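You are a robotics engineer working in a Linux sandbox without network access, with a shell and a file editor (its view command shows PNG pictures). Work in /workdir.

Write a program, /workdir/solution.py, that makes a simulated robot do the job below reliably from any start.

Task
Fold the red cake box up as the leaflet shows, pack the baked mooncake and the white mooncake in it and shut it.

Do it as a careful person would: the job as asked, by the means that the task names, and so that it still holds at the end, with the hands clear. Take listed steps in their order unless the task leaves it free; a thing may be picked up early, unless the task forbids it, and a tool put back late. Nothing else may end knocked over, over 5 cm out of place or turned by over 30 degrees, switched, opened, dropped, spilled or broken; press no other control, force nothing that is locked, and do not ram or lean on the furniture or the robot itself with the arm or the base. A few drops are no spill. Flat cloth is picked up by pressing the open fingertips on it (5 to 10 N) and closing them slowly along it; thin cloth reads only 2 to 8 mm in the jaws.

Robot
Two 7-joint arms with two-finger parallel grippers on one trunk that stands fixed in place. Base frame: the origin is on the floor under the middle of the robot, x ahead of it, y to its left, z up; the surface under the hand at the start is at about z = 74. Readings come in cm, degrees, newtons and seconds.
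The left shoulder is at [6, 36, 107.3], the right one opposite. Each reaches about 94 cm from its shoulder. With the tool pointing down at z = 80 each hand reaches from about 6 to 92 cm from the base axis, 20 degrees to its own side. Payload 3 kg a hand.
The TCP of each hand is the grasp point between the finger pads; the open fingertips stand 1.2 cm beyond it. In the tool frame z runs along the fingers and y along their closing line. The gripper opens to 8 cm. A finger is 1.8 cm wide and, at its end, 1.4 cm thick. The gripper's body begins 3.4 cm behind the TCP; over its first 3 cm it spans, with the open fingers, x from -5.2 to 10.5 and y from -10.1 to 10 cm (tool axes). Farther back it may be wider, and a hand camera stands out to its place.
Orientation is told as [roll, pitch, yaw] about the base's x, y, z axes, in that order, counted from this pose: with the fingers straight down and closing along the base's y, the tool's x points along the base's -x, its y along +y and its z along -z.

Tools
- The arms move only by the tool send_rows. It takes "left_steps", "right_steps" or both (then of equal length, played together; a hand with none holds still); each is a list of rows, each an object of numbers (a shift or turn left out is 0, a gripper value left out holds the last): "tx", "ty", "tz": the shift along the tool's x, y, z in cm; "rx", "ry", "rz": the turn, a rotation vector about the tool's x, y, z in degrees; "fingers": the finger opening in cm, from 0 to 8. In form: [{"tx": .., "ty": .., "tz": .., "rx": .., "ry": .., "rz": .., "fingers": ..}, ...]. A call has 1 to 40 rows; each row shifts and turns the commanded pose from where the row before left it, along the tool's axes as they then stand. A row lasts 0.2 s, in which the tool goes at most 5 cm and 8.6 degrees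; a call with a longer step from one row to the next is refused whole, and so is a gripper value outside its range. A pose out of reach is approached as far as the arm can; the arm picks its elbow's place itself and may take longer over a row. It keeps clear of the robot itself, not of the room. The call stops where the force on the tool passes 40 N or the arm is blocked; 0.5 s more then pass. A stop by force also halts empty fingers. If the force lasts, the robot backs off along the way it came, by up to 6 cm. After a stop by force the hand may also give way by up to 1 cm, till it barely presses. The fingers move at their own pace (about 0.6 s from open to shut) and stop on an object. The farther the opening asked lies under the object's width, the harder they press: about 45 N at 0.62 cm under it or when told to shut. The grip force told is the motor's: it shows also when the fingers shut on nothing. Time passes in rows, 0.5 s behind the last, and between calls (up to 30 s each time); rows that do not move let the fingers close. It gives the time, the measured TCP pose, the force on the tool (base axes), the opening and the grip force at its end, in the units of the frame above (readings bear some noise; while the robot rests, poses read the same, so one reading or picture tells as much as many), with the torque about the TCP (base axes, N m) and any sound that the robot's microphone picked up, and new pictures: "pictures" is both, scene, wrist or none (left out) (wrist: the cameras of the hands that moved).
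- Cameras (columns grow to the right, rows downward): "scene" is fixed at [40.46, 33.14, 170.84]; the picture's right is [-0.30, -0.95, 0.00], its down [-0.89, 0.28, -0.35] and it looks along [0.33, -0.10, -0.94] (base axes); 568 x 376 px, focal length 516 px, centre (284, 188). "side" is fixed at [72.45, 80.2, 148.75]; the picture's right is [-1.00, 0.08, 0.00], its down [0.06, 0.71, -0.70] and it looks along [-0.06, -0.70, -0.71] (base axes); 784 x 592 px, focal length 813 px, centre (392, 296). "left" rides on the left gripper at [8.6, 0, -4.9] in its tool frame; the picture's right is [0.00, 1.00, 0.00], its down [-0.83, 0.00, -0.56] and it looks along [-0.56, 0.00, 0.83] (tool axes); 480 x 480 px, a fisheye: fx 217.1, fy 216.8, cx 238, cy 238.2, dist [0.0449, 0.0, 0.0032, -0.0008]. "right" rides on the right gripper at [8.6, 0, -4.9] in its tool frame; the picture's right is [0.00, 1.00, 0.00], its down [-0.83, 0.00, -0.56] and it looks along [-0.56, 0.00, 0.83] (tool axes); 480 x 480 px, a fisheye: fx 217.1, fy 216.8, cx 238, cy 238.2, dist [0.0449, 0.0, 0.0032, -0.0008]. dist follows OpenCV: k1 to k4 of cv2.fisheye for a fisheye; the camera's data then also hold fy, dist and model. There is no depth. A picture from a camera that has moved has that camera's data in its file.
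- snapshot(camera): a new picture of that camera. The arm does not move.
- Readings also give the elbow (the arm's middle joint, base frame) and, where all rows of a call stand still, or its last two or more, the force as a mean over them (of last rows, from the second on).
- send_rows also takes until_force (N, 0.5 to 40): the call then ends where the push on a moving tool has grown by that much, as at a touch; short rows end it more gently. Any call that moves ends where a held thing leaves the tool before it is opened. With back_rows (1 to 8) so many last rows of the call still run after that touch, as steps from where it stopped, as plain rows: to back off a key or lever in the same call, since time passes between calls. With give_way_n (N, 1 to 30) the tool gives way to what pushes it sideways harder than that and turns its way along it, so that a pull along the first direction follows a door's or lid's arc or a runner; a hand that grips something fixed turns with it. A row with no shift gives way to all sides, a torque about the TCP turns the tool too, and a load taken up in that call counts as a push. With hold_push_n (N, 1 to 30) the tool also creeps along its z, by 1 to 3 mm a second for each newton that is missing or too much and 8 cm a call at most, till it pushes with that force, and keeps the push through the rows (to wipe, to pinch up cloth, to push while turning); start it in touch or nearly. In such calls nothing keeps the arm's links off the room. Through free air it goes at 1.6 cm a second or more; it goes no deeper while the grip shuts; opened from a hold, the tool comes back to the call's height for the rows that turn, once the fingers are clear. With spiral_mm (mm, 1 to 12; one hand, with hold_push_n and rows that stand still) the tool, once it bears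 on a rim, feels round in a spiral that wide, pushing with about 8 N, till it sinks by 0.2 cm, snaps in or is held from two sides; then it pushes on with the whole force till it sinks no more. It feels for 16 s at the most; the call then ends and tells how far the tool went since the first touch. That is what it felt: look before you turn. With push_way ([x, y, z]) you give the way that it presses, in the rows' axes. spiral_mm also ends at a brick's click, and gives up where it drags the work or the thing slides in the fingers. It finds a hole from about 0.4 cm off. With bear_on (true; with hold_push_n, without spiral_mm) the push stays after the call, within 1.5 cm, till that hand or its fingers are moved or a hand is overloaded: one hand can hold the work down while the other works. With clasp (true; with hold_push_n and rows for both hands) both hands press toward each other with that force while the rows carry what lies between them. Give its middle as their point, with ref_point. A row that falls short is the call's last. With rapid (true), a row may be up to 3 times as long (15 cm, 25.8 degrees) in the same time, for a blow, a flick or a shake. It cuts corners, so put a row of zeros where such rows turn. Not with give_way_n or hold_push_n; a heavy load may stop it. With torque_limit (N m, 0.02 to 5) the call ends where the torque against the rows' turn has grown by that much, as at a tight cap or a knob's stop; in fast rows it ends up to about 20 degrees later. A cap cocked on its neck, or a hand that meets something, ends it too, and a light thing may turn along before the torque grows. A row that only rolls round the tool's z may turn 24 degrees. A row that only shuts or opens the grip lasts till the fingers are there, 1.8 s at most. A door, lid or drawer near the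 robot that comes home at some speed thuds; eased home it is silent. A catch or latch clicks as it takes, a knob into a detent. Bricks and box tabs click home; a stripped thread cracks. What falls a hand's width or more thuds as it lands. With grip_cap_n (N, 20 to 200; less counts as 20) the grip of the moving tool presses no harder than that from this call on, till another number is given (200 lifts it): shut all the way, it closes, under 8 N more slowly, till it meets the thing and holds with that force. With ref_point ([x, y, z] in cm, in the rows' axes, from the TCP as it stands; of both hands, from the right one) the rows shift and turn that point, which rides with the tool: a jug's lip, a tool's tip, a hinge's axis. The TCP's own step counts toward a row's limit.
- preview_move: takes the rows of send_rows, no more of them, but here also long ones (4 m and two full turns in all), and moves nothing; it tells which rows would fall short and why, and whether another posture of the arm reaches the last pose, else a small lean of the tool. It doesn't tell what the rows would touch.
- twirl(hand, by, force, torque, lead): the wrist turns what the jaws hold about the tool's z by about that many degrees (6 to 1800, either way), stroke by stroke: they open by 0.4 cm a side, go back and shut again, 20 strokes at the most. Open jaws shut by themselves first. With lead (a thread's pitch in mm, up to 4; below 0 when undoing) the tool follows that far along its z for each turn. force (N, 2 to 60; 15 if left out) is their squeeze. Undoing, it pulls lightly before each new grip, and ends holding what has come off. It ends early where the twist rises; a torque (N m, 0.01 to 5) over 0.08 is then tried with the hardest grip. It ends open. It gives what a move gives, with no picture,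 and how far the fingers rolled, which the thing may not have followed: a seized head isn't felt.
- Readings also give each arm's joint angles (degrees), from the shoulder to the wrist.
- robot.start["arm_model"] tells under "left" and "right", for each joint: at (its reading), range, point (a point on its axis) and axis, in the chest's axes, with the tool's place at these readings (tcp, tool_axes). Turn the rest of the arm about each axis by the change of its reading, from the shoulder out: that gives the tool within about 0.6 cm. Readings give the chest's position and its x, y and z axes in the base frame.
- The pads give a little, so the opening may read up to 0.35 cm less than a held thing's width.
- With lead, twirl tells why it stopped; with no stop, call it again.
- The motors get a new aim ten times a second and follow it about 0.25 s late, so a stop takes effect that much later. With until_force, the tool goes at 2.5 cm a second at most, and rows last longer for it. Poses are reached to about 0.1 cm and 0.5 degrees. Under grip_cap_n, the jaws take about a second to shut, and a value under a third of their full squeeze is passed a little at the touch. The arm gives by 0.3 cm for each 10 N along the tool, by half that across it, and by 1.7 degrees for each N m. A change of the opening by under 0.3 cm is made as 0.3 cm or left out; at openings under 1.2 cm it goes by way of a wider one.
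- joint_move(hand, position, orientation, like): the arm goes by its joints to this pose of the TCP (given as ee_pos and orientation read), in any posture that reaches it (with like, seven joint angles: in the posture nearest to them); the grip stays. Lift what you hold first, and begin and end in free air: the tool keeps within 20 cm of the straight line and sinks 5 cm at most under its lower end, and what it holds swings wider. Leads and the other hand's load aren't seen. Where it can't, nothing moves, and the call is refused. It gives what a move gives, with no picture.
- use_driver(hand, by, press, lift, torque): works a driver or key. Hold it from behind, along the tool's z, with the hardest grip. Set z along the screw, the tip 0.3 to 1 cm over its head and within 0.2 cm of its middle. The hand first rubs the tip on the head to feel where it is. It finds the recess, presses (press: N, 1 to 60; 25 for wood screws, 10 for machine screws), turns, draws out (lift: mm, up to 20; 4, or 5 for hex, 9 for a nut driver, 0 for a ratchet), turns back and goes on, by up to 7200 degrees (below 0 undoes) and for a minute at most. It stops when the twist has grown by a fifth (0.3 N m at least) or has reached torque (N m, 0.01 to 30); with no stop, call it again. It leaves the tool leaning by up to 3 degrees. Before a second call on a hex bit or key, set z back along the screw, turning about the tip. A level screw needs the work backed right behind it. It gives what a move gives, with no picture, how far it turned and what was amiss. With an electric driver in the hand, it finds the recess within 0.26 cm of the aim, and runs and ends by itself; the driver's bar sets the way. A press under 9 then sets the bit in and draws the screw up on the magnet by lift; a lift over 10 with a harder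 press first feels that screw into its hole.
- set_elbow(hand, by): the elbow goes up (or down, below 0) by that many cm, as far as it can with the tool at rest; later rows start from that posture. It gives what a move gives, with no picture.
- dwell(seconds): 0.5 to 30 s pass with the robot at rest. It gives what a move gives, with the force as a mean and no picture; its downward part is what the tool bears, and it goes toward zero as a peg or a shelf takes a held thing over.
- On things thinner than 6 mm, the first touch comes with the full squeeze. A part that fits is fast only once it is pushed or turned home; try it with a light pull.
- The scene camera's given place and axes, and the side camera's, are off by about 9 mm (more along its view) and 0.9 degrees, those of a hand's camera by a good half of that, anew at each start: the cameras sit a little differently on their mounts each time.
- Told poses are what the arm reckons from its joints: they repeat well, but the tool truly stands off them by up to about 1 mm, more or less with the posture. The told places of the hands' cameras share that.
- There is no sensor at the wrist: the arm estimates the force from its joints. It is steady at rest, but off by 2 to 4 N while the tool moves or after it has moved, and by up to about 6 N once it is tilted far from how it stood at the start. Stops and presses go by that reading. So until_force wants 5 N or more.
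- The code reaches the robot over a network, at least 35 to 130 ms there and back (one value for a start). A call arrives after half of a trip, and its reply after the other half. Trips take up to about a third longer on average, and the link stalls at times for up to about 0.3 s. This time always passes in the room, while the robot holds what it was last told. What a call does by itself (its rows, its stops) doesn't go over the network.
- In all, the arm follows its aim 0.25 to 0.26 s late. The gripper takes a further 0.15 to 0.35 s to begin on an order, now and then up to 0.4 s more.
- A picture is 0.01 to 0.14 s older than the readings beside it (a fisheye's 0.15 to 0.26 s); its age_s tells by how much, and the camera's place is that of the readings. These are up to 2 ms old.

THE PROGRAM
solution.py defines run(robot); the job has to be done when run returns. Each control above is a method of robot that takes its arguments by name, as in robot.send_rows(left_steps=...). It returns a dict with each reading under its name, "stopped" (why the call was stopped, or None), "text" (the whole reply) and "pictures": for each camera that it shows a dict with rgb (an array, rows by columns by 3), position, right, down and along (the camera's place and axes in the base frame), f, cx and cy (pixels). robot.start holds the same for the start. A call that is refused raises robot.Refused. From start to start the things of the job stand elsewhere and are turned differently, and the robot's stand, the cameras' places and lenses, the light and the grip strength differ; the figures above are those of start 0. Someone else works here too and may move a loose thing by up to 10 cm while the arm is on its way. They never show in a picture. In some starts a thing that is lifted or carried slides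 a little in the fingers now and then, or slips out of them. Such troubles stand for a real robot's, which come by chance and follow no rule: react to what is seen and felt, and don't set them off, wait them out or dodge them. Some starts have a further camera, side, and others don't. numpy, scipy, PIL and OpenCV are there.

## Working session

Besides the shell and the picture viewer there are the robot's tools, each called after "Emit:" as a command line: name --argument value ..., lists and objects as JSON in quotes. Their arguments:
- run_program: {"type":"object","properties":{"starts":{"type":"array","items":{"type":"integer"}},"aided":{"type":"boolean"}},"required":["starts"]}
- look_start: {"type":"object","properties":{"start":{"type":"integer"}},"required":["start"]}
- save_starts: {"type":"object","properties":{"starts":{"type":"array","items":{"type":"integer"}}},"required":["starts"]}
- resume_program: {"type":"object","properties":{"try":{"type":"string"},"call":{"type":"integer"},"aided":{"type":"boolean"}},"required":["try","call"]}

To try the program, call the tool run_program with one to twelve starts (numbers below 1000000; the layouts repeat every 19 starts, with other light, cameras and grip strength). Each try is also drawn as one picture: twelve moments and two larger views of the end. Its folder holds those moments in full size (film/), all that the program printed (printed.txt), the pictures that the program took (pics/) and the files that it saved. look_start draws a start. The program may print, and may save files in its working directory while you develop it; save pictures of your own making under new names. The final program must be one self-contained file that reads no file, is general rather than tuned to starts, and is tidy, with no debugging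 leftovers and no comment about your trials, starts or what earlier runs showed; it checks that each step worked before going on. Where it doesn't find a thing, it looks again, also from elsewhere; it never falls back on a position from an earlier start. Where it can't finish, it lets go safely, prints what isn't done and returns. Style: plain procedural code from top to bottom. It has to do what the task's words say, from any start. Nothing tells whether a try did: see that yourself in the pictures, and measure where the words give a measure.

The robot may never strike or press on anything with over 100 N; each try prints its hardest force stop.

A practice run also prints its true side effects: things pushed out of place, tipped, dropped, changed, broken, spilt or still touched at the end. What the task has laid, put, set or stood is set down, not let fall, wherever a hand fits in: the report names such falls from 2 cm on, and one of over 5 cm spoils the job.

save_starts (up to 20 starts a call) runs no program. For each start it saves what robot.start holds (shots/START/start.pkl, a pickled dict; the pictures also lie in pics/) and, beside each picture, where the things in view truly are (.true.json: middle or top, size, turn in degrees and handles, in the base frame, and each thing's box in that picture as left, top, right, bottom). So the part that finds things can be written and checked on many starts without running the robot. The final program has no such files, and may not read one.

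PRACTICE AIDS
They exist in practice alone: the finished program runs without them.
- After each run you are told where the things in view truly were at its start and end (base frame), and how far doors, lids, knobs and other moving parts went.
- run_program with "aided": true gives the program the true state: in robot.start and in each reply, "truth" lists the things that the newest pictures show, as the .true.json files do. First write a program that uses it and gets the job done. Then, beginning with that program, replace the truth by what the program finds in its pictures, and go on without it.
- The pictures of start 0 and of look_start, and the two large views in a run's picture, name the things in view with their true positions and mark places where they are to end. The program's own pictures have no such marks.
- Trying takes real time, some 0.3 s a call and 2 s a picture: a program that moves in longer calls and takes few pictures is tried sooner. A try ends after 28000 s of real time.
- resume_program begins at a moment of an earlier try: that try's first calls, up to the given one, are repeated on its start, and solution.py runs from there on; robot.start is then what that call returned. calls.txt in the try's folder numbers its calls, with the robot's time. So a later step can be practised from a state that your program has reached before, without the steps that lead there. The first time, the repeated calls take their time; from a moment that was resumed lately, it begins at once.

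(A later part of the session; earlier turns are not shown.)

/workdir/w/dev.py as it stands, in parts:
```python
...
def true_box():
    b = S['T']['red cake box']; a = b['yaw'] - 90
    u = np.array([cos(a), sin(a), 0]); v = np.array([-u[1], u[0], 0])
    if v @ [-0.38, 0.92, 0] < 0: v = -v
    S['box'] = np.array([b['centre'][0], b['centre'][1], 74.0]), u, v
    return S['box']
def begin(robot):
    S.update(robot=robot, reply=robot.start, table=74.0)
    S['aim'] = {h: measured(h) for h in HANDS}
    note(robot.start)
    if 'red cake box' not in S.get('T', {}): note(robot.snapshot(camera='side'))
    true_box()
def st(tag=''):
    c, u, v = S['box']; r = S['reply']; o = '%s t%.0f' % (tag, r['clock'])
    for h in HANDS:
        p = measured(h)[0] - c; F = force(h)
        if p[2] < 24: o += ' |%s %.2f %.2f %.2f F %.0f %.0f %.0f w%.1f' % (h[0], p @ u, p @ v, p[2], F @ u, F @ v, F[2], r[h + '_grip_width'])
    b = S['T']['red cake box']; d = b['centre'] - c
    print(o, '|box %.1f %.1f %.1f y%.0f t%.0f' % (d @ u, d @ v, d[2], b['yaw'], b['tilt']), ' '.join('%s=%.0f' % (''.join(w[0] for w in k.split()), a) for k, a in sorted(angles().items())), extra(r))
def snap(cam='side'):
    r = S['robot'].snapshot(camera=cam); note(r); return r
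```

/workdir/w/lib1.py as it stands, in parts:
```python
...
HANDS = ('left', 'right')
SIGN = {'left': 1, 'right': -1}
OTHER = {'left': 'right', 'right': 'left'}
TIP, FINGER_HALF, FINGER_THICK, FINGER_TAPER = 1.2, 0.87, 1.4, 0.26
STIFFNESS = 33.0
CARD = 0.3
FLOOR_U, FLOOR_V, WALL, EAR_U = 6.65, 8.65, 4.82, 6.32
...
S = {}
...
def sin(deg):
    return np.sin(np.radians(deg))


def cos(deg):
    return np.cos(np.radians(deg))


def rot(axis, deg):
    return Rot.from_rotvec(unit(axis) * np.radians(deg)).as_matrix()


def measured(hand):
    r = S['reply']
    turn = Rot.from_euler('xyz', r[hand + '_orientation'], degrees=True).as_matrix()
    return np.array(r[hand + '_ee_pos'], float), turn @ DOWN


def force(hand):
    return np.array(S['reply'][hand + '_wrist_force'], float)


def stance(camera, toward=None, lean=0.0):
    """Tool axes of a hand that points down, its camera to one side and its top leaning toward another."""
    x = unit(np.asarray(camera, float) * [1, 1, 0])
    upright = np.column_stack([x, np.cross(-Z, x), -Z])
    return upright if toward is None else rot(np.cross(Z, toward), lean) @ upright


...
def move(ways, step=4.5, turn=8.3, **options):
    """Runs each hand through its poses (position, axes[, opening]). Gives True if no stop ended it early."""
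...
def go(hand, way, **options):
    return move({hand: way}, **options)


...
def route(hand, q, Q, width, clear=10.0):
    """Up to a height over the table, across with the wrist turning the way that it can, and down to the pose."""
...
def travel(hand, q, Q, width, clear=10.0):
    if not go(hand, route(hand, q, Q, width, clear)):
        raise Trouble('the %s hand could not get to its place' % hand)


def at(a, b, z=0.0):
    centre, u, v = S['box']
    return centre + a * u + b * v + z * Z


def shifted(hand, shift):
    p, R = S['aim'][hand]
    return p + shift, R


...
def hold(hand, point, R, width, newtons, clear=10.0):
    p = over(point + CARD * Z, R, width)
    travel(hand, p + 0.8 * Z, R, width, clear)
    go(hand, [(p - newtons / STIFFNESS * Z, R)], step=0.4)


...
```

View /workdir/runs/013_start13/film.png

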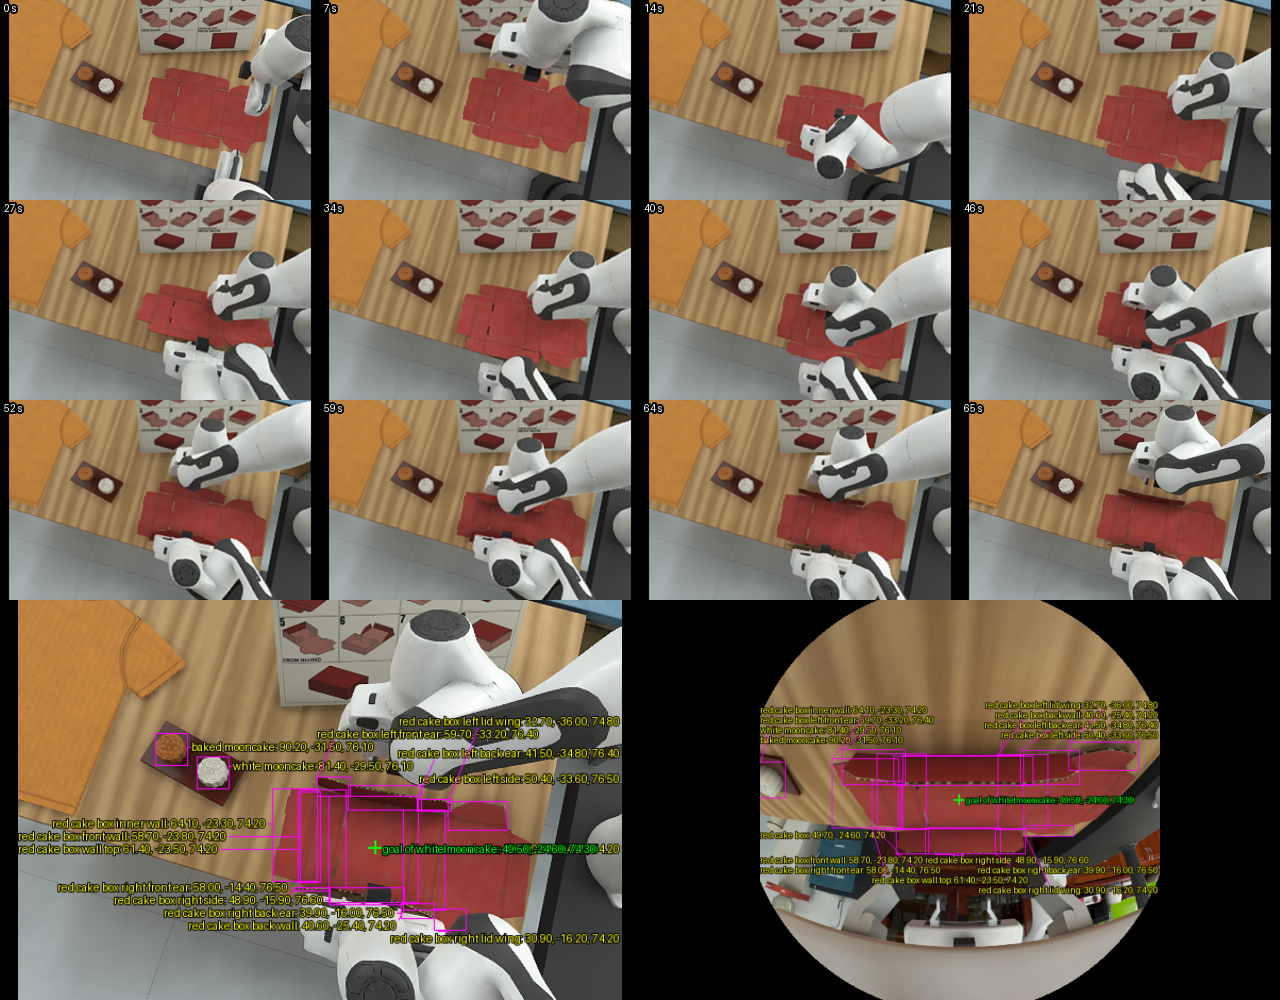

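```bash
cd /workdir; cat > w/f2.py <<'E'

def ear_peg(end, side, side_angle, angle, R):
    c, u, v = S['box']
    radial = side * v * cos(side_angle) + Z * sin(side_angle)
    inward = -side * v * sin(side_angle) + Z * cos(side_angle)
    along, normal = end * u * cos(angle) + inward * sin(angle), end * u * sin(angle) - inward * cos(angle)
    gap = CARD / 2 + FINGER_HALF * abs(normal @ R[:, 0]) + 1.85 * abs(normal @ R[:, 1])
    p = at(end * EAR_U, side * FLOOR_V, 0.15) + 4.4 * radial + 3.6 * along + gap * normal
    return np.array([p[0], p[1], S['table'] + 2.9 + TIP]), R

def run(robot):
    begin(robot); c, u, v = S['box']
    front, back = 'right', 'left'
    move({'right': route('right', at(15, 0, 14), stance(u), 0), 'left': route('left', at(-17, 0, 14), stance(-u), 8)})
    for end, worker, holder, place in [(1, front, back, -15.5), (-1, back, front, 14.0)]:
        c, u, v = true_box()
        if end < 0: go(worker, [shifted(worker, 8 * Z)])
        hold(holder, at(place, 0), stance(-end * u, -end * u, 15), 8, 15, 9); st('hold')
        R = stance(end * u)
        for side in (1, -1):
            travel(worker, ear_peg(end, side, 80, -22, R)[0], R, 0, 8.5)
            go(worker, [ear_peg(end, side, 82, a, R) for a in np.linspace(-22, 90, 12)[1:]]); st('90')
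            go(worker, [ear_peg(end, side, 82, a, R) for a in np.linspace(90, 155, 8)[1:]]); st('155')
            go(worker, [ear_peg(end, side, 82, a, R) for a in np.linspace(155, 65, 8)[1:]])
            go(worker, [shifted(worker, 4 * Z)]); st('rest')
    move({h: [shifted(h, 9 * Z)] for h in HANDS}); st('up')
    snap()
E
cat w/lib1.py w/dev.py w/f2.py > solution.py
```

```text
(no output)
```

Emit:
resume_program --try "013_start13" --call 33 --aided true

```text
start 13: the program crashed; ended at 107 s after 22 calls; force stops 1, the hardest at 43 N; side effects: cake box inner is still touched; picture: runs/014_start13/film.png
truly, at the start (base frame, cm): red cake box middle [49.4, -31.2, 74.1], turned 94.0 degrees; baked mooncake middle [90.2, -31.5, 76.1], turned 7.0 degrees; red cake box inside top [49.2, -31.2, 74.3], turned 94.0 degrees; white mooncake middle [81.4, -29.5, 76.1], turned 7.0 degrees; red cake box back wall middle [40.3, -31.8, 74.1], turned to -0.0 degrees (shut 90.0, open 0.0); red cake box lid middle [31.8, -32.4, 74.1], turned to -0.0 degrees (shut 90.0, open 0.0); red cake box left lid wing middle [32.2, -42.4, 74.1], turned to 0.0 degrees (shut 90.0, open 0.0); red cake box left back ear middle [41.2, -42.8, 74.1], turned to 0.0 degrees (shut 90.0, open 0.0); red cake box lid flap middle [23.7, -33.0, 74.1], turned to 0.0 degrees (shut 90.0, open 0.0); red cake box right lid wing middle [30.8, -22.5, 74.1], turned to 0.0 degrees (shut 90.0, open 0.0); red cake box left side middle [50.2, -42.2, 74.1], turned to 0.0 degrees (shut 90.0, open 0.0); red cake box right back ear middle [39.6, -20.8, 74.1], turned to 0.0 degrees (shut 90.0, open 0.0); red cake box right side middle [48.6, -20.1, 74.1], turned to 0.0 degrees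 (shut 90.0, open 0.0); red cake box front wall middle [58.4, -30.5, 74.1], turned to -0.0 degrees (shut 90.0, open 0.0); red cake box left front ear middle [59.4, -41.5, 74.1], turned to -0.0 degrees (shut 90.0, open 0.0); red cake box wall top middle [61.2, -30.3, 74.1], turned to -0.0 degrees (shut 90.0, open 0.0)
truly, at the end (base frame, cm): red cake box middle [48.6, -25.3, 74.2], turned 95.0 degrees; baked mooncake middle [90.2, -31.5, 76.1], turned 7.0 degrees; red cake box inside top [48.4, -25.3, 74.3], turned 95.0 degrees; white mooncake middle [81.4, -29.5, 76.1], turned 7.0 degrees; red cake box inner wall middle [63.1, -24.0, 74.1], turned to 0.1 degrees (shut 90.0, open 0.0); red cake box wall top middle [60.4, -24.3, 74.1], turned to -0.1 degrees (shut 90.0, open 0.0); red cake box front wall middle [57.7, -24.5, 74.1], turned to 0.1 degrees (shut 90.0, open 0.0); red cake box left back ear middle [40.5, -35.6, 76.5], turned to -9.3 degrees (shut 90.0, open 0.0); red cake box left front ear middle [56.6, -31.0, 77.0], turned to 66.7 degrees (shut 90.0, open 0.0); red cake box right front ear middle [55.1, -18.3, 77.1], turned to 75.0 degrees (shut 90.0, open 0.0); red cake box left side middle [49.4, -34.3, 76.5], turned to 80.2 degrees (shut 90.0, open 0.0); red cake box left lid wing middle [31.7, -36.7, 74.8], turned to 20.1 degrees (shut 90.0, open 0.0); red cake box back wall middle [39.6, -26.1, 74.2], turned to -0.2 degrees (shut 90.0, open 0.0); red cake box lid middle [31.1, -26.9, 74.2], turned to 0.2 degrees (shut 90.0, open 0.0); red cake box right side middle [47.8, -16.2, 76.5], turned to 77.1 degrees (shut 90.0, open 0.0); red cake box right back ear middle [41.1, -19.3, 77.1], turned to 76.7 degrees (shut 90.0, open 0.0)
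truly, parts that move: red cake box back wall turns from 90 (shut) to 0 (open) degrees: -0 at the start, -1.7 to 0.2 on the way, -0.2 at the end; red cake box lid turns from 90 (shut) to 0 (open) degrees: -0 at the start, -0.6 to 1.7 on the way, 0.2 at the end; red cake box left lid wing turns from 90 (shut) to 0 (open) degrees: 0 at the start, 0 to 59.1 on the way, 20.1 at the end; red cake box left back ear turns from 90 (shut) to 0 (open) degrees: 0 at the start, -21.3 to 0.3 on the way, -9.3 at the end; red cake box lid flap turns from 90 (shut) to 0 (open) degrees: 0 at the start, 0 to 0 on the way, 0 at the end; red cake box right lid wing turns from 90 (shut) to 0 (open) degrees: 0 at the start, 0 to 0.1 on the way, 0.1 at the end; red cake box left side turns from 90 (shut) to 0 (open) degrees: 0 at the start, 0 to 147.5 on the way, 80.2 at the end; red cake box right back ear turns from 90 (shut) to 0 (open) degrees: 0 at the start, -27.8 to 151 on the way, 76.7 at the end
 |l -14.96 -0.14 1.80 F -2 3 11 w8.0 |r 15.03 0.06 13.96 F -1 -1 -0 w0.0 |box 0.0 0.0 0.2 y95 t0 lbe=-9 lfe=-9 llw=20 ls=81 rbe=-13 rfe=-13 rs=88 
90 t76 |l -15.14 -0.32 1.79 F -3 -1 9 w8.0 |r 7.44 5.76 4.01 F 1 0 1 w0.0 |box -0.4 -0.6 0.2 y94 t0 fw=-1 iw=1 lbe=-9 lfe=-9 llw=20 ls=81 rbe=-13 rfe=85 rs=91 wt=1 
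155 t78 |l -15.26 -0.33 1.81 F -6 -0 9 w8.0 |r 4.06 5.86 4.05 F 1 -1 0 w0.0 |box -1.5 -0.7 0.2 y95 t0 iw=1 lbe=-9 lfe=-9 llw=20 ls=81 rbe=-13 rfe=150 rs=82 wt=1 
rest t81 |l -15.15 -0.27 1.79 F -3 0 8 w8.0 |r 9.46 6.71 7.96 F -1 1 -1 w0.0 |box -1.4 -0.7 0.2 y95 t0 iw=1 lbe=-9 lfe=-9 llw=20 ls=81 rbe=-13 rfe=75 rs=79 wt=1 
90 t87 |l -15.11 -0.25 1.79 F -2 1 9 w8.0 |r 7.41 -5.56 4.02 F 0 0 0 w0.0 |box -1.3 -0.6 0.2 y95 t0 bw=-1 iw=1 lbe=-9 lfe=75 llw=20 ls=90 l=1 rbe=-13 rfe=75 rs=79 wt=1 
155 t89 |l -15.11 -0.25 1.79 F -2 0 9 w8.0 |r 4.09 -5.66 4.06 F 1 2 1 w0.0 |box -1.3 -0.6 0.2 y95 t0 iw=1 lbe=-9 lfe=133 llw=20 ls=86 rbe=-13 rfe=75 rs=79 wt=1 
rest t92 |l -15.11 -0.25 1.79 F -1 -1 8 w8.0 |r 9.38 -6.66 7.97 F -1 0 0 w0.0 |box -1.3 -0.6 0.2 y95 t0 iw=1 lbe=-9 lfe=67 llw=20 ls=80 rbe=-13 rfe=75 rs=79 wt=1 
hold t96 |l -13.69 0.55 9.26 F 0 -0 -1 w8.0 |r 13.65 0.16 1.70 F -4 1 11 w8.0 |box 0.1 -0.0 0.2 y95 t0 lbe=-9 lfe=67 llw=20 ls=80 rbe=-13 rfe=75 rs=79 
90 t100 |l -7.36 5.69 4.08 F -1 1 0 w0.0 |r 13.67 0.16 1.70 F -4 1 11 w8.0 |box 0.1 -0.0 0.2 y95 t0 lbe=-9 lfe=67 llw=20 ls=80 rbe=87 rfe=75 rs=92 
155 t102 |l -3.88 5.75 4.15 F -1 -0 -0 w0.0 |r 13.69 0.16 1.70 F -3 1 10 w8.0 |box 0.1 -0.0 0.2 y95 t0 lbe=-9 lfe=67 llw=20 ls=80 rbe=151 rfe=75 rs=82 
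rest t104 |l -9.42 6.73 8.05 F -0 -0 1 w0.0 |r 13.69 0.16 1.70 F -3 1 9 w8.0 |box 0.1 -0.0 0.2 y95 t0 lbe=-9 lfe=67 llw=20 ls=80 rbe=77 rfe=75 rs=77 
  ! left None [-0.22  1.9   4.47] [ 0.1 -0.1 -0.2] left hand out of reach, approached as far as the arm can: row 6 (row 6: the arm is stretched; short by 1.9 cm and 0.0 degrees)
Traceback (most recent call last):
  File "solution.py", line 218, in run
    travel(worker, ear_peg(end, side, 80, -22, R)[0], R, 0, 8.5)
    ~~~~~~^^^^^^^^^^^^^^^^^^^^^^^^^^^^^^^^^^^^^^^^^^^^^^^^^^^^^^
  File "solution.py", line 135, in travel
    raise Trouble('the %s hand could not get to its place' % hand)
<run_path>.Trouble: the left hand could not get to its place
```

```bash
cd /workdir
cat > w/f2.py <<'E'

def ear_peg(end, side, side_angle, angle, R):
    c, u, v = S['box']
    radial = side * v * cos(side_angle) + Z * sin(side_angle)
    inward = -side * v * sin(side_angle) + Z * cos(side_angle)
    along, normal = end * u * cos(angle) + inward * sin(angle), end * u * sin(angle) - inward * cos(angle)
    gap = CARD / 2 + FINGER_HALF * abs(normal @ R[:, 0]) + 1.85 * abs(normal @ R[:, 1])
    p = at(end * EAR_U, side * FLOOR_V, 0.15) + 4.4 * radial + 3.6 * along + gap * normal
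    p[2] = S['table'] + 4.4 + np.interp(angle, [40, 110], [-0.4, 0.3])
    return p, R

def bear(hand, p, R, newtons):
    before = force(hand)[2]
    go(hand, [(p - newtons / 40 * Z, R)], step=0.4)
    felt = force(hand)[2] - before
    if felt < newtons - 4:
        go(hand, [shifted(hand, -min(0.6, (newtons - felt) / 28) * Z)], step=0.3)

def hold_wall(hand, angle, newtons=22):
    c, u, v = S['box']; out = SIGN[hand] * v
    R = stance(out, out, 12)
    p = at(0, SIGN[hand] * FLOOR_V, 0.15) + WALL * (out * cos(angle) + Z * sin(angle)) - TIP * R[:, 2]
    travel(hand, p + 0.8 * Z, R, 8, 8.5)
    bear(hand, p, R, newtons)

def side_angle(hand):
    c, u, v = S['box']
    return S['T']['red cake box %s side' % ('right' if np.cross(u, v)[2] * SIGN[hand] > 0 else 'left')]['now']

def run(robot):
    begin(robot); c, u, v = S['box']
    for worker in HANDS:
        c, u, v = true_box(); side = SIGN[worker]; holder = OTHER[worker]
        hold_wall(holder, side_angle(holder)); st('hold')
        R = stance(side * v, side * v, 10)
        for end in (1, -1):
            travel(worker, ear_peg(end, side, 80, -25, R)[0], R, 0, 8.5)
            go(worker, [ear_peg(end, side, 82, a, R) for a in np.linspace(-25, 90, 12)[1:]]); st('90')
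            go(worker, [ear_peg(end, side, 82, a, R) for a in np.linspace(90, 160, 8)[1:]]); st('160')
            go(worker, [ear_peg(end, side, 82, a, R) for a in np.linspace(160, 70, 8)[1:]])
            go(worker, [shifted(worker, 4 * Z)]); st('rest')
        go(holder, [shifted(holder, 3 * Z)])
    move({h: [shifted(h, 6 * Z)] for h in HANDS}); st('up')
    snap()
E
cat w/lib1.py w/dev.py w/f2.py > solution.py
```

```text
(no output)
```

Emit:
resume_program --try "013_start13" --call 33 --aided true

```text
start 13: the program ran to its end; ended at 113 s after 30 calls; force stops 0; side effects: none; picture: runs/015_start13/film.png
truly, at the start (base frame, cm): red cake box middle [49.4, -31.2, 74.1], turned 94.0 degrees; baked mooncake middle [90.2, -31.5, 76.1], turned 7.0 degrees; red cake box inside top [49.2, -31.2, 74.3], turned 94.0 degrees; white mooncake middle [81.4, -29.5, 76.1], turned 7.0 degrees; red cake box back wall middle [40.3, -31.8, 74.1], turned to -0.0 degrees (shut 90.0, open 0.0); red cake box lid middle [31.8, -32.4, 74.1], turned to -0.0 degrees (shut 90.0, open 0.0); red cake box left lid wing middle [32.2, -42.4, 74.1], turned to 0.0 degrees (shut 90.0, open 0.0); red cake box left back ear middle [41.2, -42.8, 74.1], turned to 0.0 degrees (shut 90.0, open 0.0); red cake box lid flap middle [23.7, -33.0, 74.1], turned to 0.0 degrees (shut 90.0, open 0.0); red cake box right lid wing middle [30.8, -22.5, 74.1], turned to 0.0 degrees (shut 90.0, open 0.0); red cake box left side middle [50.2, -42.2, 74.1], turned to 0.0 degrees (shut 90.0, open 0.0); red cake box right back ear middle [39.6, -20.8, 74.1], turned to 0.0 degrees (shut 90.0, open 0.0); red cake box right side middle [48.6, -20.1, 74.1], turned to 0.0 degrees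 (shut 90.0, open 0.0); red cake box front wall middle [58.4, -30.5, 74.1], turned to -0.0 degrees (shut 90.0, open 0.0); red cake box left front ear middle [59.4, -41.5, 74.1], turned to -0.0 degrees (shut 90.0, open 0.0); red cake box wall top middle [61.2, -30.3, 74.1], turned to -0.0 degrees (shut 90.0, open 0.0)
truly, at the end (base frame, cm): red cake box middle [47.6, -23.8, 74.2], turned 91.0 degrees; baked mooncake middle [90.2, -31.5, 76.1], turned 7.0 degrees; red cake box inside top [47.4, -23.8, 74.3], turned 91.0 degrees; white mooncake middle [81.4, -29.5, 76.1], turned 7.0 degrees; red cake box left back ear middle [38.7, -33.4, 76.4], turned to -9.2 degrees (shut 90.0, open 0.0); red cake box right side middle [47.5, -15.1, 76.6], turned to 87.9 degrees (shut 90.0, open 0.0); red cake box left side middle [47.7, -32.9, 76.5], turned to 80.8 degrees (shut 90.0, open 0.0); red cake box right front ear middle [56.8, -15.0, 76.6], turned to -0.3 degrees (shut 90.0, open 0.0); red cake box front wall middle [56.7, -23.8, 74.2], turned to 0.0 degrees (shut 90.0, open 0.0); red cake box right back ear middle [38.5, -14.9, 76.5], turned to -6.6 degrees (shut 90.0, open 0.0); red cake box back wall middle [38.5, -23.9, 74.2], turned to 0.0 degrees (shut 90.0, open 0.0); red cake box wall top middle [59.4, -23.7, 74.2], turned to -0.3 degrees (shut 90.0, open 0.0); red cake box left lid wing middle [29.8, -33.9, 74.8], turned to 20.2 degrees (shut 90.0, open 0.0); red cake box left front ear middle [56.9, -32.7, 76.5], turned to 2.2 degrees (shut 90.0, open 0.0); red cake box inner wall middle [62.1, -23.7, 74.2], turned to 1.1 degrees (shut 90.0, open 0.0); red cake box lid middle [30.0, -24.0, 74.1], turned to 0.0 degrees (shut 90.0, open 0.0)
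truly, parts that move: red cake box back wall turns from 90 (shut) to 0 (open) degrees: -0 at the start, -0 to 2.8 on the way, 0 at the end; red cake box lid turns from 90 (shut) to 0 (open) degrees: -0 at the start, -0 to -0 on the way, 0 at the end; red cake box left lid wing turns from 90 (shut) to 0 (open) degrees: 0 at the start, 0 to 20.2 on the way, 20.2 at the end; red cake box left back ear turns from 90 (shut) to 0 (open) degrees: 0 at the start, -9.3 to 0 on the way, -9.2 at the end; red cake box lid flap turns from 90 (shut) to 0 (open) degrees: 0 at the start, 0 to 0 on the way, 0 at the end; red cake box right lid wing turns from 90 (shut) to 0 (open) degrees: 0 at the start, 0 to 0.4 on the way, 0.4 at the end; red cake box left side turns from 90 (shut) to 0 (open) degrees: 0 at the start, 0 to 129.9 on the way, 80.8 at the end; red cake box right back ear turns from 90 (shut) to 0 (open) degrees: 0 at the start, -12.8 to 0 on the way, -6.6 at the end
hold t69 |l -0.30 11.54 13.83 F 0 -0 0 w6.0 |r 0.09 -9.87 6.01 F -5 -3 22 w8.0 |box 0.0 0.0 0.2 y95 t0 lbe=-9 lfe=-9 llw=20 ls=78 rbe=-13 rfe=-13 rs=88 
90 t73 |l 9.17 6.44 4.96 F 8 17 8 w0.0 |r 0.13 -9.87 6.38 F -11 -4 27 w7.9 |box -0.1 -0.6 0.5 y97 t3 bw=3 fw=-10 iw=4 lbe=-9 lfe=-9 llw=20 ls=85 rbe=-13 rfe=15 rs=126 wt=3 
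160 t75 |l 3.52 6.51 4.65 F -2 -2 -1 w0.0 |r 0.06 -9.66 5.28 F 0 1 2 w8.0 |box -0.3 -4.0 0.1 y97 t0 iw=1 lbe=-9 lfe=-9 llw=20 ls=128 rbe=-13 rfe=2 rs=88 
rest t78 |l 9.67 6.63 8.13 F 0 -0 -2 w0.0 |r 0.06 -9.65 5.30 F 0 1 2 w8.0 |box -0.1 -4.4 0.1 y94 t0 iw=1 lbe=-9 lfe=-9 llw=20 ls=129 rbe=-13 rfe=2 rs=88 
90 t82 |l -8.23 5.68 4.49 F -0 1 -1 w0.0 |r 0.08 -9.63 5.31 F -0 1 4 w8.0 |box -0.1 -4.5 0.1 y94 t0 iw=1 lbe=-9 lfe=-9 llw=20 ls=129 rfe=2 rs=88 
160 t84 |l -3.47 6.47 4.72 F -1 0 -0 w0.0 |r 0.06 -9.66 5.28 F -1 1 2 w8.0 |box 0.1 -4.8 0.1 y93 t0 iw=1 lbe=-9 lfe=-9 llw=20 ls=130 rbe=-7 rfe=2 rs=88 
rest t87 |l -9.57 6.62 8.30 F -1 0 -0 w0.0 |r 0.06 -9.62 5.24 F -0 0 -0 w8.0 |box -0.3 -5.0 0.2 y96 t0 iw=1 lbe=-9 lfe=-9 llw=20 ls=81 rbe=-6 rfe=2 rs=88 
hold t92 |l 0.06 8.73 6.23 F -3 1 17 w8.0 |r 0.28 -4.63 8.24 F -1 1 -1 w8.0 |box 0.0 0.0 0.1 y96 t0 iw=1 lbe=-9 lfe=-9 llw=20 ls=81 rbe=-6 rfe=2 rs=91 
90 t97 |l 0.00 9.01 5.17 F -2 -0 1 w8.0 |r 8.45 -5.62 4.51 F 0 -1 -1 w0.0 |box -0.8 3.8 0.2 y93 t0 iw=1 lbe=-9 lfe=12 llw=20 ls=95 rbe=-7 rs=133 
160 t99 |l 0.01 9.02 5.16 F -0 -0 1 w8.0 |r 3.64 -6.52 4.70 F 0 1 0 w0.0 |box -2.2 5.1 0.1 y86 t0 iw=1 lbe=-9 lfe=2 llw=20 ls=81 rbe=-7 rs=133 
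rest t102 |l 0.04 9.02 5.13 F 0 -1 -0 w8.0 |r 9.74 -6.69 8.30 F 1 1 0 w0.0 |box -1.6 6.0 0.2 y91 t0 iw=1 lbe=-9 lfe=2 llw=20 ls=81 rbe=-7 rs=88 
90 t106 |l 0.05 9.01 5.14 F -0 -1 -0 w8.0 |r -8.21 -5.64 4.42 F -0 -0 -0 w0.0 |box -1.6 6.0 0.2 y91 t0 iw=1 lbe=-9 lfe=2 llw=20 ls=81 rbe=-7 rs=88 
160 t108 |l 0.05 9.01 5.15 F -1 -1 -1 w8.0 |r -3.41 -6.54 4.61 F -1 1 0 w0.0 |box -1.6 6.0 0.2 y91 t0 iw=1 lbe=-9 lfe=2 llw=20 ls=81 rbe=-7 rs=88 
rest t111 |l 0.14 9.07 5.14 F 1 1 -1 w8.0 |r -9.55 -6.62 8.24 F 0 1 -1 w0.0 |box -1.6 6.0 0.2 y91 t0 iw=1 lbe=-9 lfe=2 llw=20 ls=81 rbe=-7 rs=88 
up t113 |l 0.07 9.05 14.07 F -1 1 -2 w8.0 |r -9.56 -6.71 14.18 F 1 -0 0 w0.0 |box -1.6 6.0 0.2 y91 t0 iw=1 lbe=-9 lfe=2 llw=20 ls=81 rbe=-7 rs=88
```

```bash
cd /workdir
cat > w/ops.py <<'E'


def ear_peg(end, side, angle, R):
    """Where the shut fingers stand to hold an ear at that angle."""
    c, u, v = S['box']
    along, normal = end * u * cos(angle) - side * v * sin(angle), end * u * sin(angle) + side * v * cos(angle)
    height = np.interp(angle, [20, 100], [1.7, 3.0])
    radius = np.interp(angle, [10, 60, 90, 150], [5.5, 4.2, 3.8, 3.3])
    gap = CARD / 2 + FINGER_HALF * abs(normal @ v) + np.interp(angle, [20, 90], [1.4, 1.9]) * abs(normal @ u)
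    tip = at(end * EAR_U, side * (FLOOR_V + 0.15 * height), height) + radius * along + gap * normal
    return tip - TIP * R[:, 2], R


def reachable_camera(hand, p, choices):
    """Of these ways for the camera to face, the one nearest to the middle of the wrist's range."""
    reach = p[:2] - [6, 36 * SIGN[hand]]
    middle = np.degrees(np.arctan2(reach[1], reach[0])) + 180 - 45 * SIGN[hand]
    return max(choices, key=lambda d: d @ [cos(middle), sin(middle), 0])


def grip_wall(hand, hinge, angle, camera=None, lean=0.0, reach=2.0, press=15):
    """Takes a panel that stands on this hand's side of the box from above, and bears down on it."""
    c, u, v = S['box']
    out = SIGN[hand] * v
    camera = reachable_camera(hand, hinge, (u, -u)) if camera is None else camera
    R = rot(np.cross(Z, out), 90 - angle) @ stance(camera, camera, lean)
    radial = out * cos(angle) + Z * sin(angle)
    p = hinge + reach * radial - TIP * R[:, 2]
    travel(hand, p + 4 * radial, R, 3.6, 8.5)
    go(hand, [(p, R)], step=1.5)
    go(hand, [(p, R, 0.0)] * 5, grip_cap_n=40)
    go(hand, [(p - press / STIFFNESS * radial, R)], step=0.3)


def let_go(hand, width=3.6):
    p, R = measured(hand)
    go(hand, [(p, R)] + [(p, R, width)] * 4 + [(p - 4.5 * R[:, 2], R)], step=1.5)


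def fold_ears():
    for worker in HANDS:
        c, u, v = true_box(); side = SIGN[worker]; holder = OTHER[worker]
        grip_wall(holder, at(0, -side * FLOOR_V, 0.15), 77); st('hold')
        R = stance(side * v, side * v, 15)
        for end in (1, -1):
            travel(worker, ear_peg(end, side, -28, R)[0], R, 0, 8.5)
            go(worker, [ear_peg(end, side, a, R) for a in np.linspace(-28, 30, 7)[1:]]); st('30')
            go(worker, [ear_peg(end, side, a, R) for a in np.linspace(30, 90, 7)[1:]]); st('90')
            go(worker, [ear_peg(end, side, a, R) for a in np.linspace(90, 160, 8)[1:]]); st('160')
            go(worker, [ear_peg(end, side, a, R) for a in np.linspace(160, 70, 8)[1:]])
            go(worker, [shifted(worker, 4 * Z)]); st('rest')
        let_go(holder); st('free')
E
cat > w/f2.py <<'E'

def run(robot):
    begin(robot)
    fold_ears()
    move({h: [shifted(h, 6 * Z)] for h in HANDS}); st('up')
    snap()
E
cat w/lib1.py w/ops.py w/dev.py w/f2.py > solution.py
```

```text
(no output)
```

Emit:
resume_program --try "013_start13" --call 33 --aided true

```text
start 13: the program ran to its end; ended at 130 s after 36 calls; force stops 0; side effects: none; picture: runs/016_start13/film.png
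truly, at the start (base frame, cm): red cake box middle [49.4, -31.2, 74.1], turned 94.0 degrees; baked mooncake middle [90.2, -31.5, 76.1], turned 7.0 degrees; red cake box inside top [49.2, -31.2, 74.3], turned 94.0 degrees; white mooncake middle [81.4, -29.5, 76.1], turned 7.0 degrees; red cake box back wall middle [40.3, -31.8, 74.1], turned to -0.0 degrees (shut 90.0, open 0.0); red cake box lid middle [31.8, -32.4, 74.1], turned to -0.0 degrees (shut 90.0, open 0.0); red cake box left lid wing middle [32.2, -42.4, 74.1], turned to 0.0 degrees (shut 90.0, open 0.0); red cake box left back ear middle [41.2, -42.8, 74.1], turned to 0.0 degrees (shut 90.0, open 0.0); red cake box lid flap middle [23.7, -33.0, 74.1], turned to 0.0 degrees (shut 90.0, open 0.0); red cake box right lid wing middle [30.8, -22.5, 74.1], turned to 0.0 degrees (shut 90.0, open 0.0); red cake box left side middle [50.2, -42.2, 74.1], turned to 0.0 degrees (shut 90.0, open 0.0); red cake box right back ear middle [39.6, -20.8, 74.1], turned to 0.0 degrees (shut 90.0, open 0.0); red cake box right side middle [48.6, -20.1, 74.1], turned to 0.0 degrees (shut 90.0, open 0.0); red cake box front wall middle [58.4, -30.5, 74.1], turned to -0.0 degrees (shut 90.0, open 0.0); red cake box left front ear middle [59.4, -41.5, 74.1], turned to -0.0 degrees (shut 90.0, open 0.0); red cake box wall top middle [61.2, -30.3, 74.1], turned to -0.0 degrees (shut 90.0, open 0.0)
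truly, at the end (base frame, cm): red cake box middle [49.9, -24.9, 74.2], turned 95.0 degrees; baked mooncake middle [90.2, -31.5, 76.1], turned 7.0 degrees; red cake box inside top [49.8, -24.9, 74.3], turned 95.0 degrees; white mooncake middle [81.4, -29.5, 76.1], turned 7.0 degrees; red cake box left back ear middle [43.6, -32.4, 77.2], turned to 76.9 degrees (shut 90.0, open 0.0); red cake box right side middle [49.1, -15.8, 76.5], turned to 76.8 degrees (shut 90.0, open 0.0); red cake box right front ear middle [55.9, -18.0, 77.2], turned to 85.8 degrees (shut 90.0, open 0.0); red cake box right back ear middle [42.6, -18.9, 77.1], turned to 80.3 degrees (shut 90.0, open 0.0); red cake box back wall middle [40.9, -25.7, 74.2], turned to -0.0 degrees (shut 90.0, open 0.0); red cake box left side middle [50.8, -34.3, 76.4], turned to 72.0 degrees (shut 90.0, open 0.0); red cake box left lid wing middle [33.0, -36.4, 74.8], turned to 20.1 degrees (shut 90.0, open 0.0); red cake box lid middle [32.4, -26.5, 74.2], turned to 0.0 degrees (shut 90.0, open 0.0); red cake box front wall middle [59.0, -24.1, 74.2], turned to 0.5 degrees (shut 90.0, open 0.0); red cake box left front ear middle [57.4, -30.9, 77.3], turned to 77.6 degrees (shut 90.0, open 0.0); red cake box wall top middle [61.7, -23.9, 74.2], turned to -0.0 degrees (shut 90.0, open 0.0); red cake box lid flap middle [24.3, -27.2, 74.2], turned to 0.0 degrees (shut 90.0, open 0.0)
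truly, parts that move: red cake box back wall turns from 90 (shut) to 0 (open) degrees: -0 at the start, -0.1 to 0.1 on the way, -0 at the end; red cake box lid turns from 90 (shut) to 0 (open) degrees: -0 at the start, -0 to -0 on the way, 0 at the end; red cake box left lid wing turns from 90 (shut) to 0 (open) degrees: 0 at the start, 0 to 20.1 on the way, 20.1 at the end; red cake box left back ear turns from 90 (shut) to 0 (open) degrees: 0 at the start, -9.3 to 151 on the way, 76.9 at the end; red cake box lid flap turns from 90 (shut) to 0 (open) degrees: 0 at the start, 0 to 0 on the way, 0 at the end; red cake box right lid wing turns from 90 (shut) to 0 (open) degrees: 0 at the start, 0 to 0.2 on the way, 0.2 at the end; red cake box left side turns from 90 (shut) to 0 (open) degrees: 0 at the start, 0 to 89.8 on the way, 72 at the end; red cake box right back ear turns from 90 (shut) to 0 (open) degrees: 0 at the start, -12.8 to 156.9 on the way, 80.3 at the end
0.0 0.2 y95 t0 fw=1 lbe=-9 lfe=-9 llw=20 ls=76 rbe=-13 rfe=86 rs=77 
30 t88 |l -11.40 8.13 2.99 F -1 1 -1 w0.0 |r 0.16 -9.26 3.15 F -2 -0 10 w0.3 |box 0.0 0.0 0.2 y95 t0 fw=1 lbe=-9 lfe=-9 llw=20 ls=77 rbe=27 rfe=86 rs=85 
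90 t90 |l -8.31 5.50 4.04 F -1 -0 -1 w0.0 |r 0.17 -9.25 3.15 F -0 -1 11 w0.3 |box 0.1 -0.0 0.1 y95 t0 fw=1 lbe=-9 lfe=-9 llw=20 ls=76 rbe=81 rfe=86 rs=92 
160 t92 |l -3.65 6.70 4.18 F -1 0 -0 w0.0 |r 0.17 -9.25 3.15 F 0 -1 11 w0.3 |box 0.1 -0.0 0.1 y95 t0 fw=1 lbe=-9 lfe=-9 llw=20 ls=76 rbe=157 rfe=86 rs=77 
rest t94 |l -9.66 6.14 7.69 F -1 -0 -2 w0.0 |r 0.17 -9.26 3.14 F -0 -2 10 w0.3 |box 0.0 0.0 0.1 y95 t0 fw=1 lbe=-9 lfe=-9 llw=20 ls=77 rbe=80 rfe=86 rs=76 
free t97 |l -9.61 6.12 7.67 F -0 -0 -2 w0.0 |r 0.19 -10.24 7.42 F 0 -0 -1 w3.6 |box 0.1 -0.0 0.2 y95 t0 fw=1 lbe=-9 lfe=-9 llw=20 ls=77 rbe=80 rfe=86 rs=76 
hold t105 |l 0.19 9.13 3.29 F -1 1 6 w0.3 |r 0.06 -10.23 7.54 F -0 1 0 w3.6 |box 0.2 -0.3 0.2 y95 t0 fw=1 lbe=-9 lfe=-9 llw=20 ls=77 rbe=80 rfe=86 rs=77 
30 t110 |l 0.20 9.13 3.28 F 1 -1 5 w0.3 |r 11.53 -8.09 3.03 F -0 -1 -1 w0.0 |box 0.2 -0.3 0.2 y95 t0 lbe=-9 lfe=30 llw=20 ls=86 rbe=80 rfe=86 rs=77 
90 t112 |l 0.16 9.14 3.28 F -1 1 7 w0.3 |r 8.40 -5.55 4.03 F 1 1 -0 w0.0 |box -0.0 -0.3 0.2 y95 t0 lbe=-9 lfe=85 llw=20 ls=90 rbe=80 rfe=86 rs=77 
160 t114 |l 0.13 9.09 3.26 F -1 0 8 w0.3 |r 3.76 -6.65 4.17 F -1 0 0 w0.0 |box -0.0 -0.3 0.1 y95 t0 lbe=-9 lfe=153 llw=20 ls=73 rbe=80 rfe=86 rs=77 
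rest t116 |l 0.17 9.10 3.26 F -0 -1 4 w0.3 |r 9.72 -6.16 7.62 F 0 -1 -0 w0.0 |box 0.1 -0.3 0.2 y95 t0 lbe=-9 lfe=78 llw=20 ls=72 rbe=80 rfe=86 rs=77 
30 t120 |l 0.17 9.15 3.26 F -1 -1 5 w0.3 |r -11.43 -8.06 2.96 F -1 -0 -0 w0.0 |box 0.1 -0.3 0.2 y95 t0 lbe=29 lfe=78 llw=20 ls=86 rbe=80 rfe=86 rs=77 
90 t122 |l 0.18 9.14 3.25 F -1 -1 6 w0.3 |r -8.40 -5.43 4.04 F -1 -0 -0 w0.0 |box 0.2 -0.3 0.2 y95 t0 lbe=81 lfe=78 llw=20 ls=88 rbe=80 rfe=86 rs=77 
160 t124 |l 0.18 9.14 3.25 F -1 0 6 w0.3 |r -3.73 -6.65 4.17 F -2 1 -1 w0.0 |box 0.2 -0.3 0.1 y95 t0 lbe=151 lfe=78 llw=20 ls=74 rbe=80 rfe=86 rs=77 
rest t127 |l 0.13 9.14 3.24 F -1 1 6 w0.3 |r -9.63 -6.09 7.64 F 1 -0 -0 w0.0 |box 0.1 -0.3 0.2 y95 t0 lbe=77 lfe=78 llw=20 ls=72 rbe=80 rfe=86 rs=77 
free t129 |l 0.19 10.06 7.63 F 0 -1 -0 w3.6 |r -9.61 -6.11 7.63 F 1 -0 -0 w0.0 |box 0.1 -0.3 0.2 y95 t0 lbe=77 lfe=78 llw=20 ls=72 rbe=80 rfe=86 rs=77 
up t130 |l 0.20 10.13 13.60 F -0 -1 -2 w3.6 |r -9.70 -6.15 13.72 F -0 1 0 w0.0 |box 0.1 -0.3 0.2 y95 t0 lbe=77 lfe=78 llw=20 ls=72 rbe=80 rfe=86 rs=77
```

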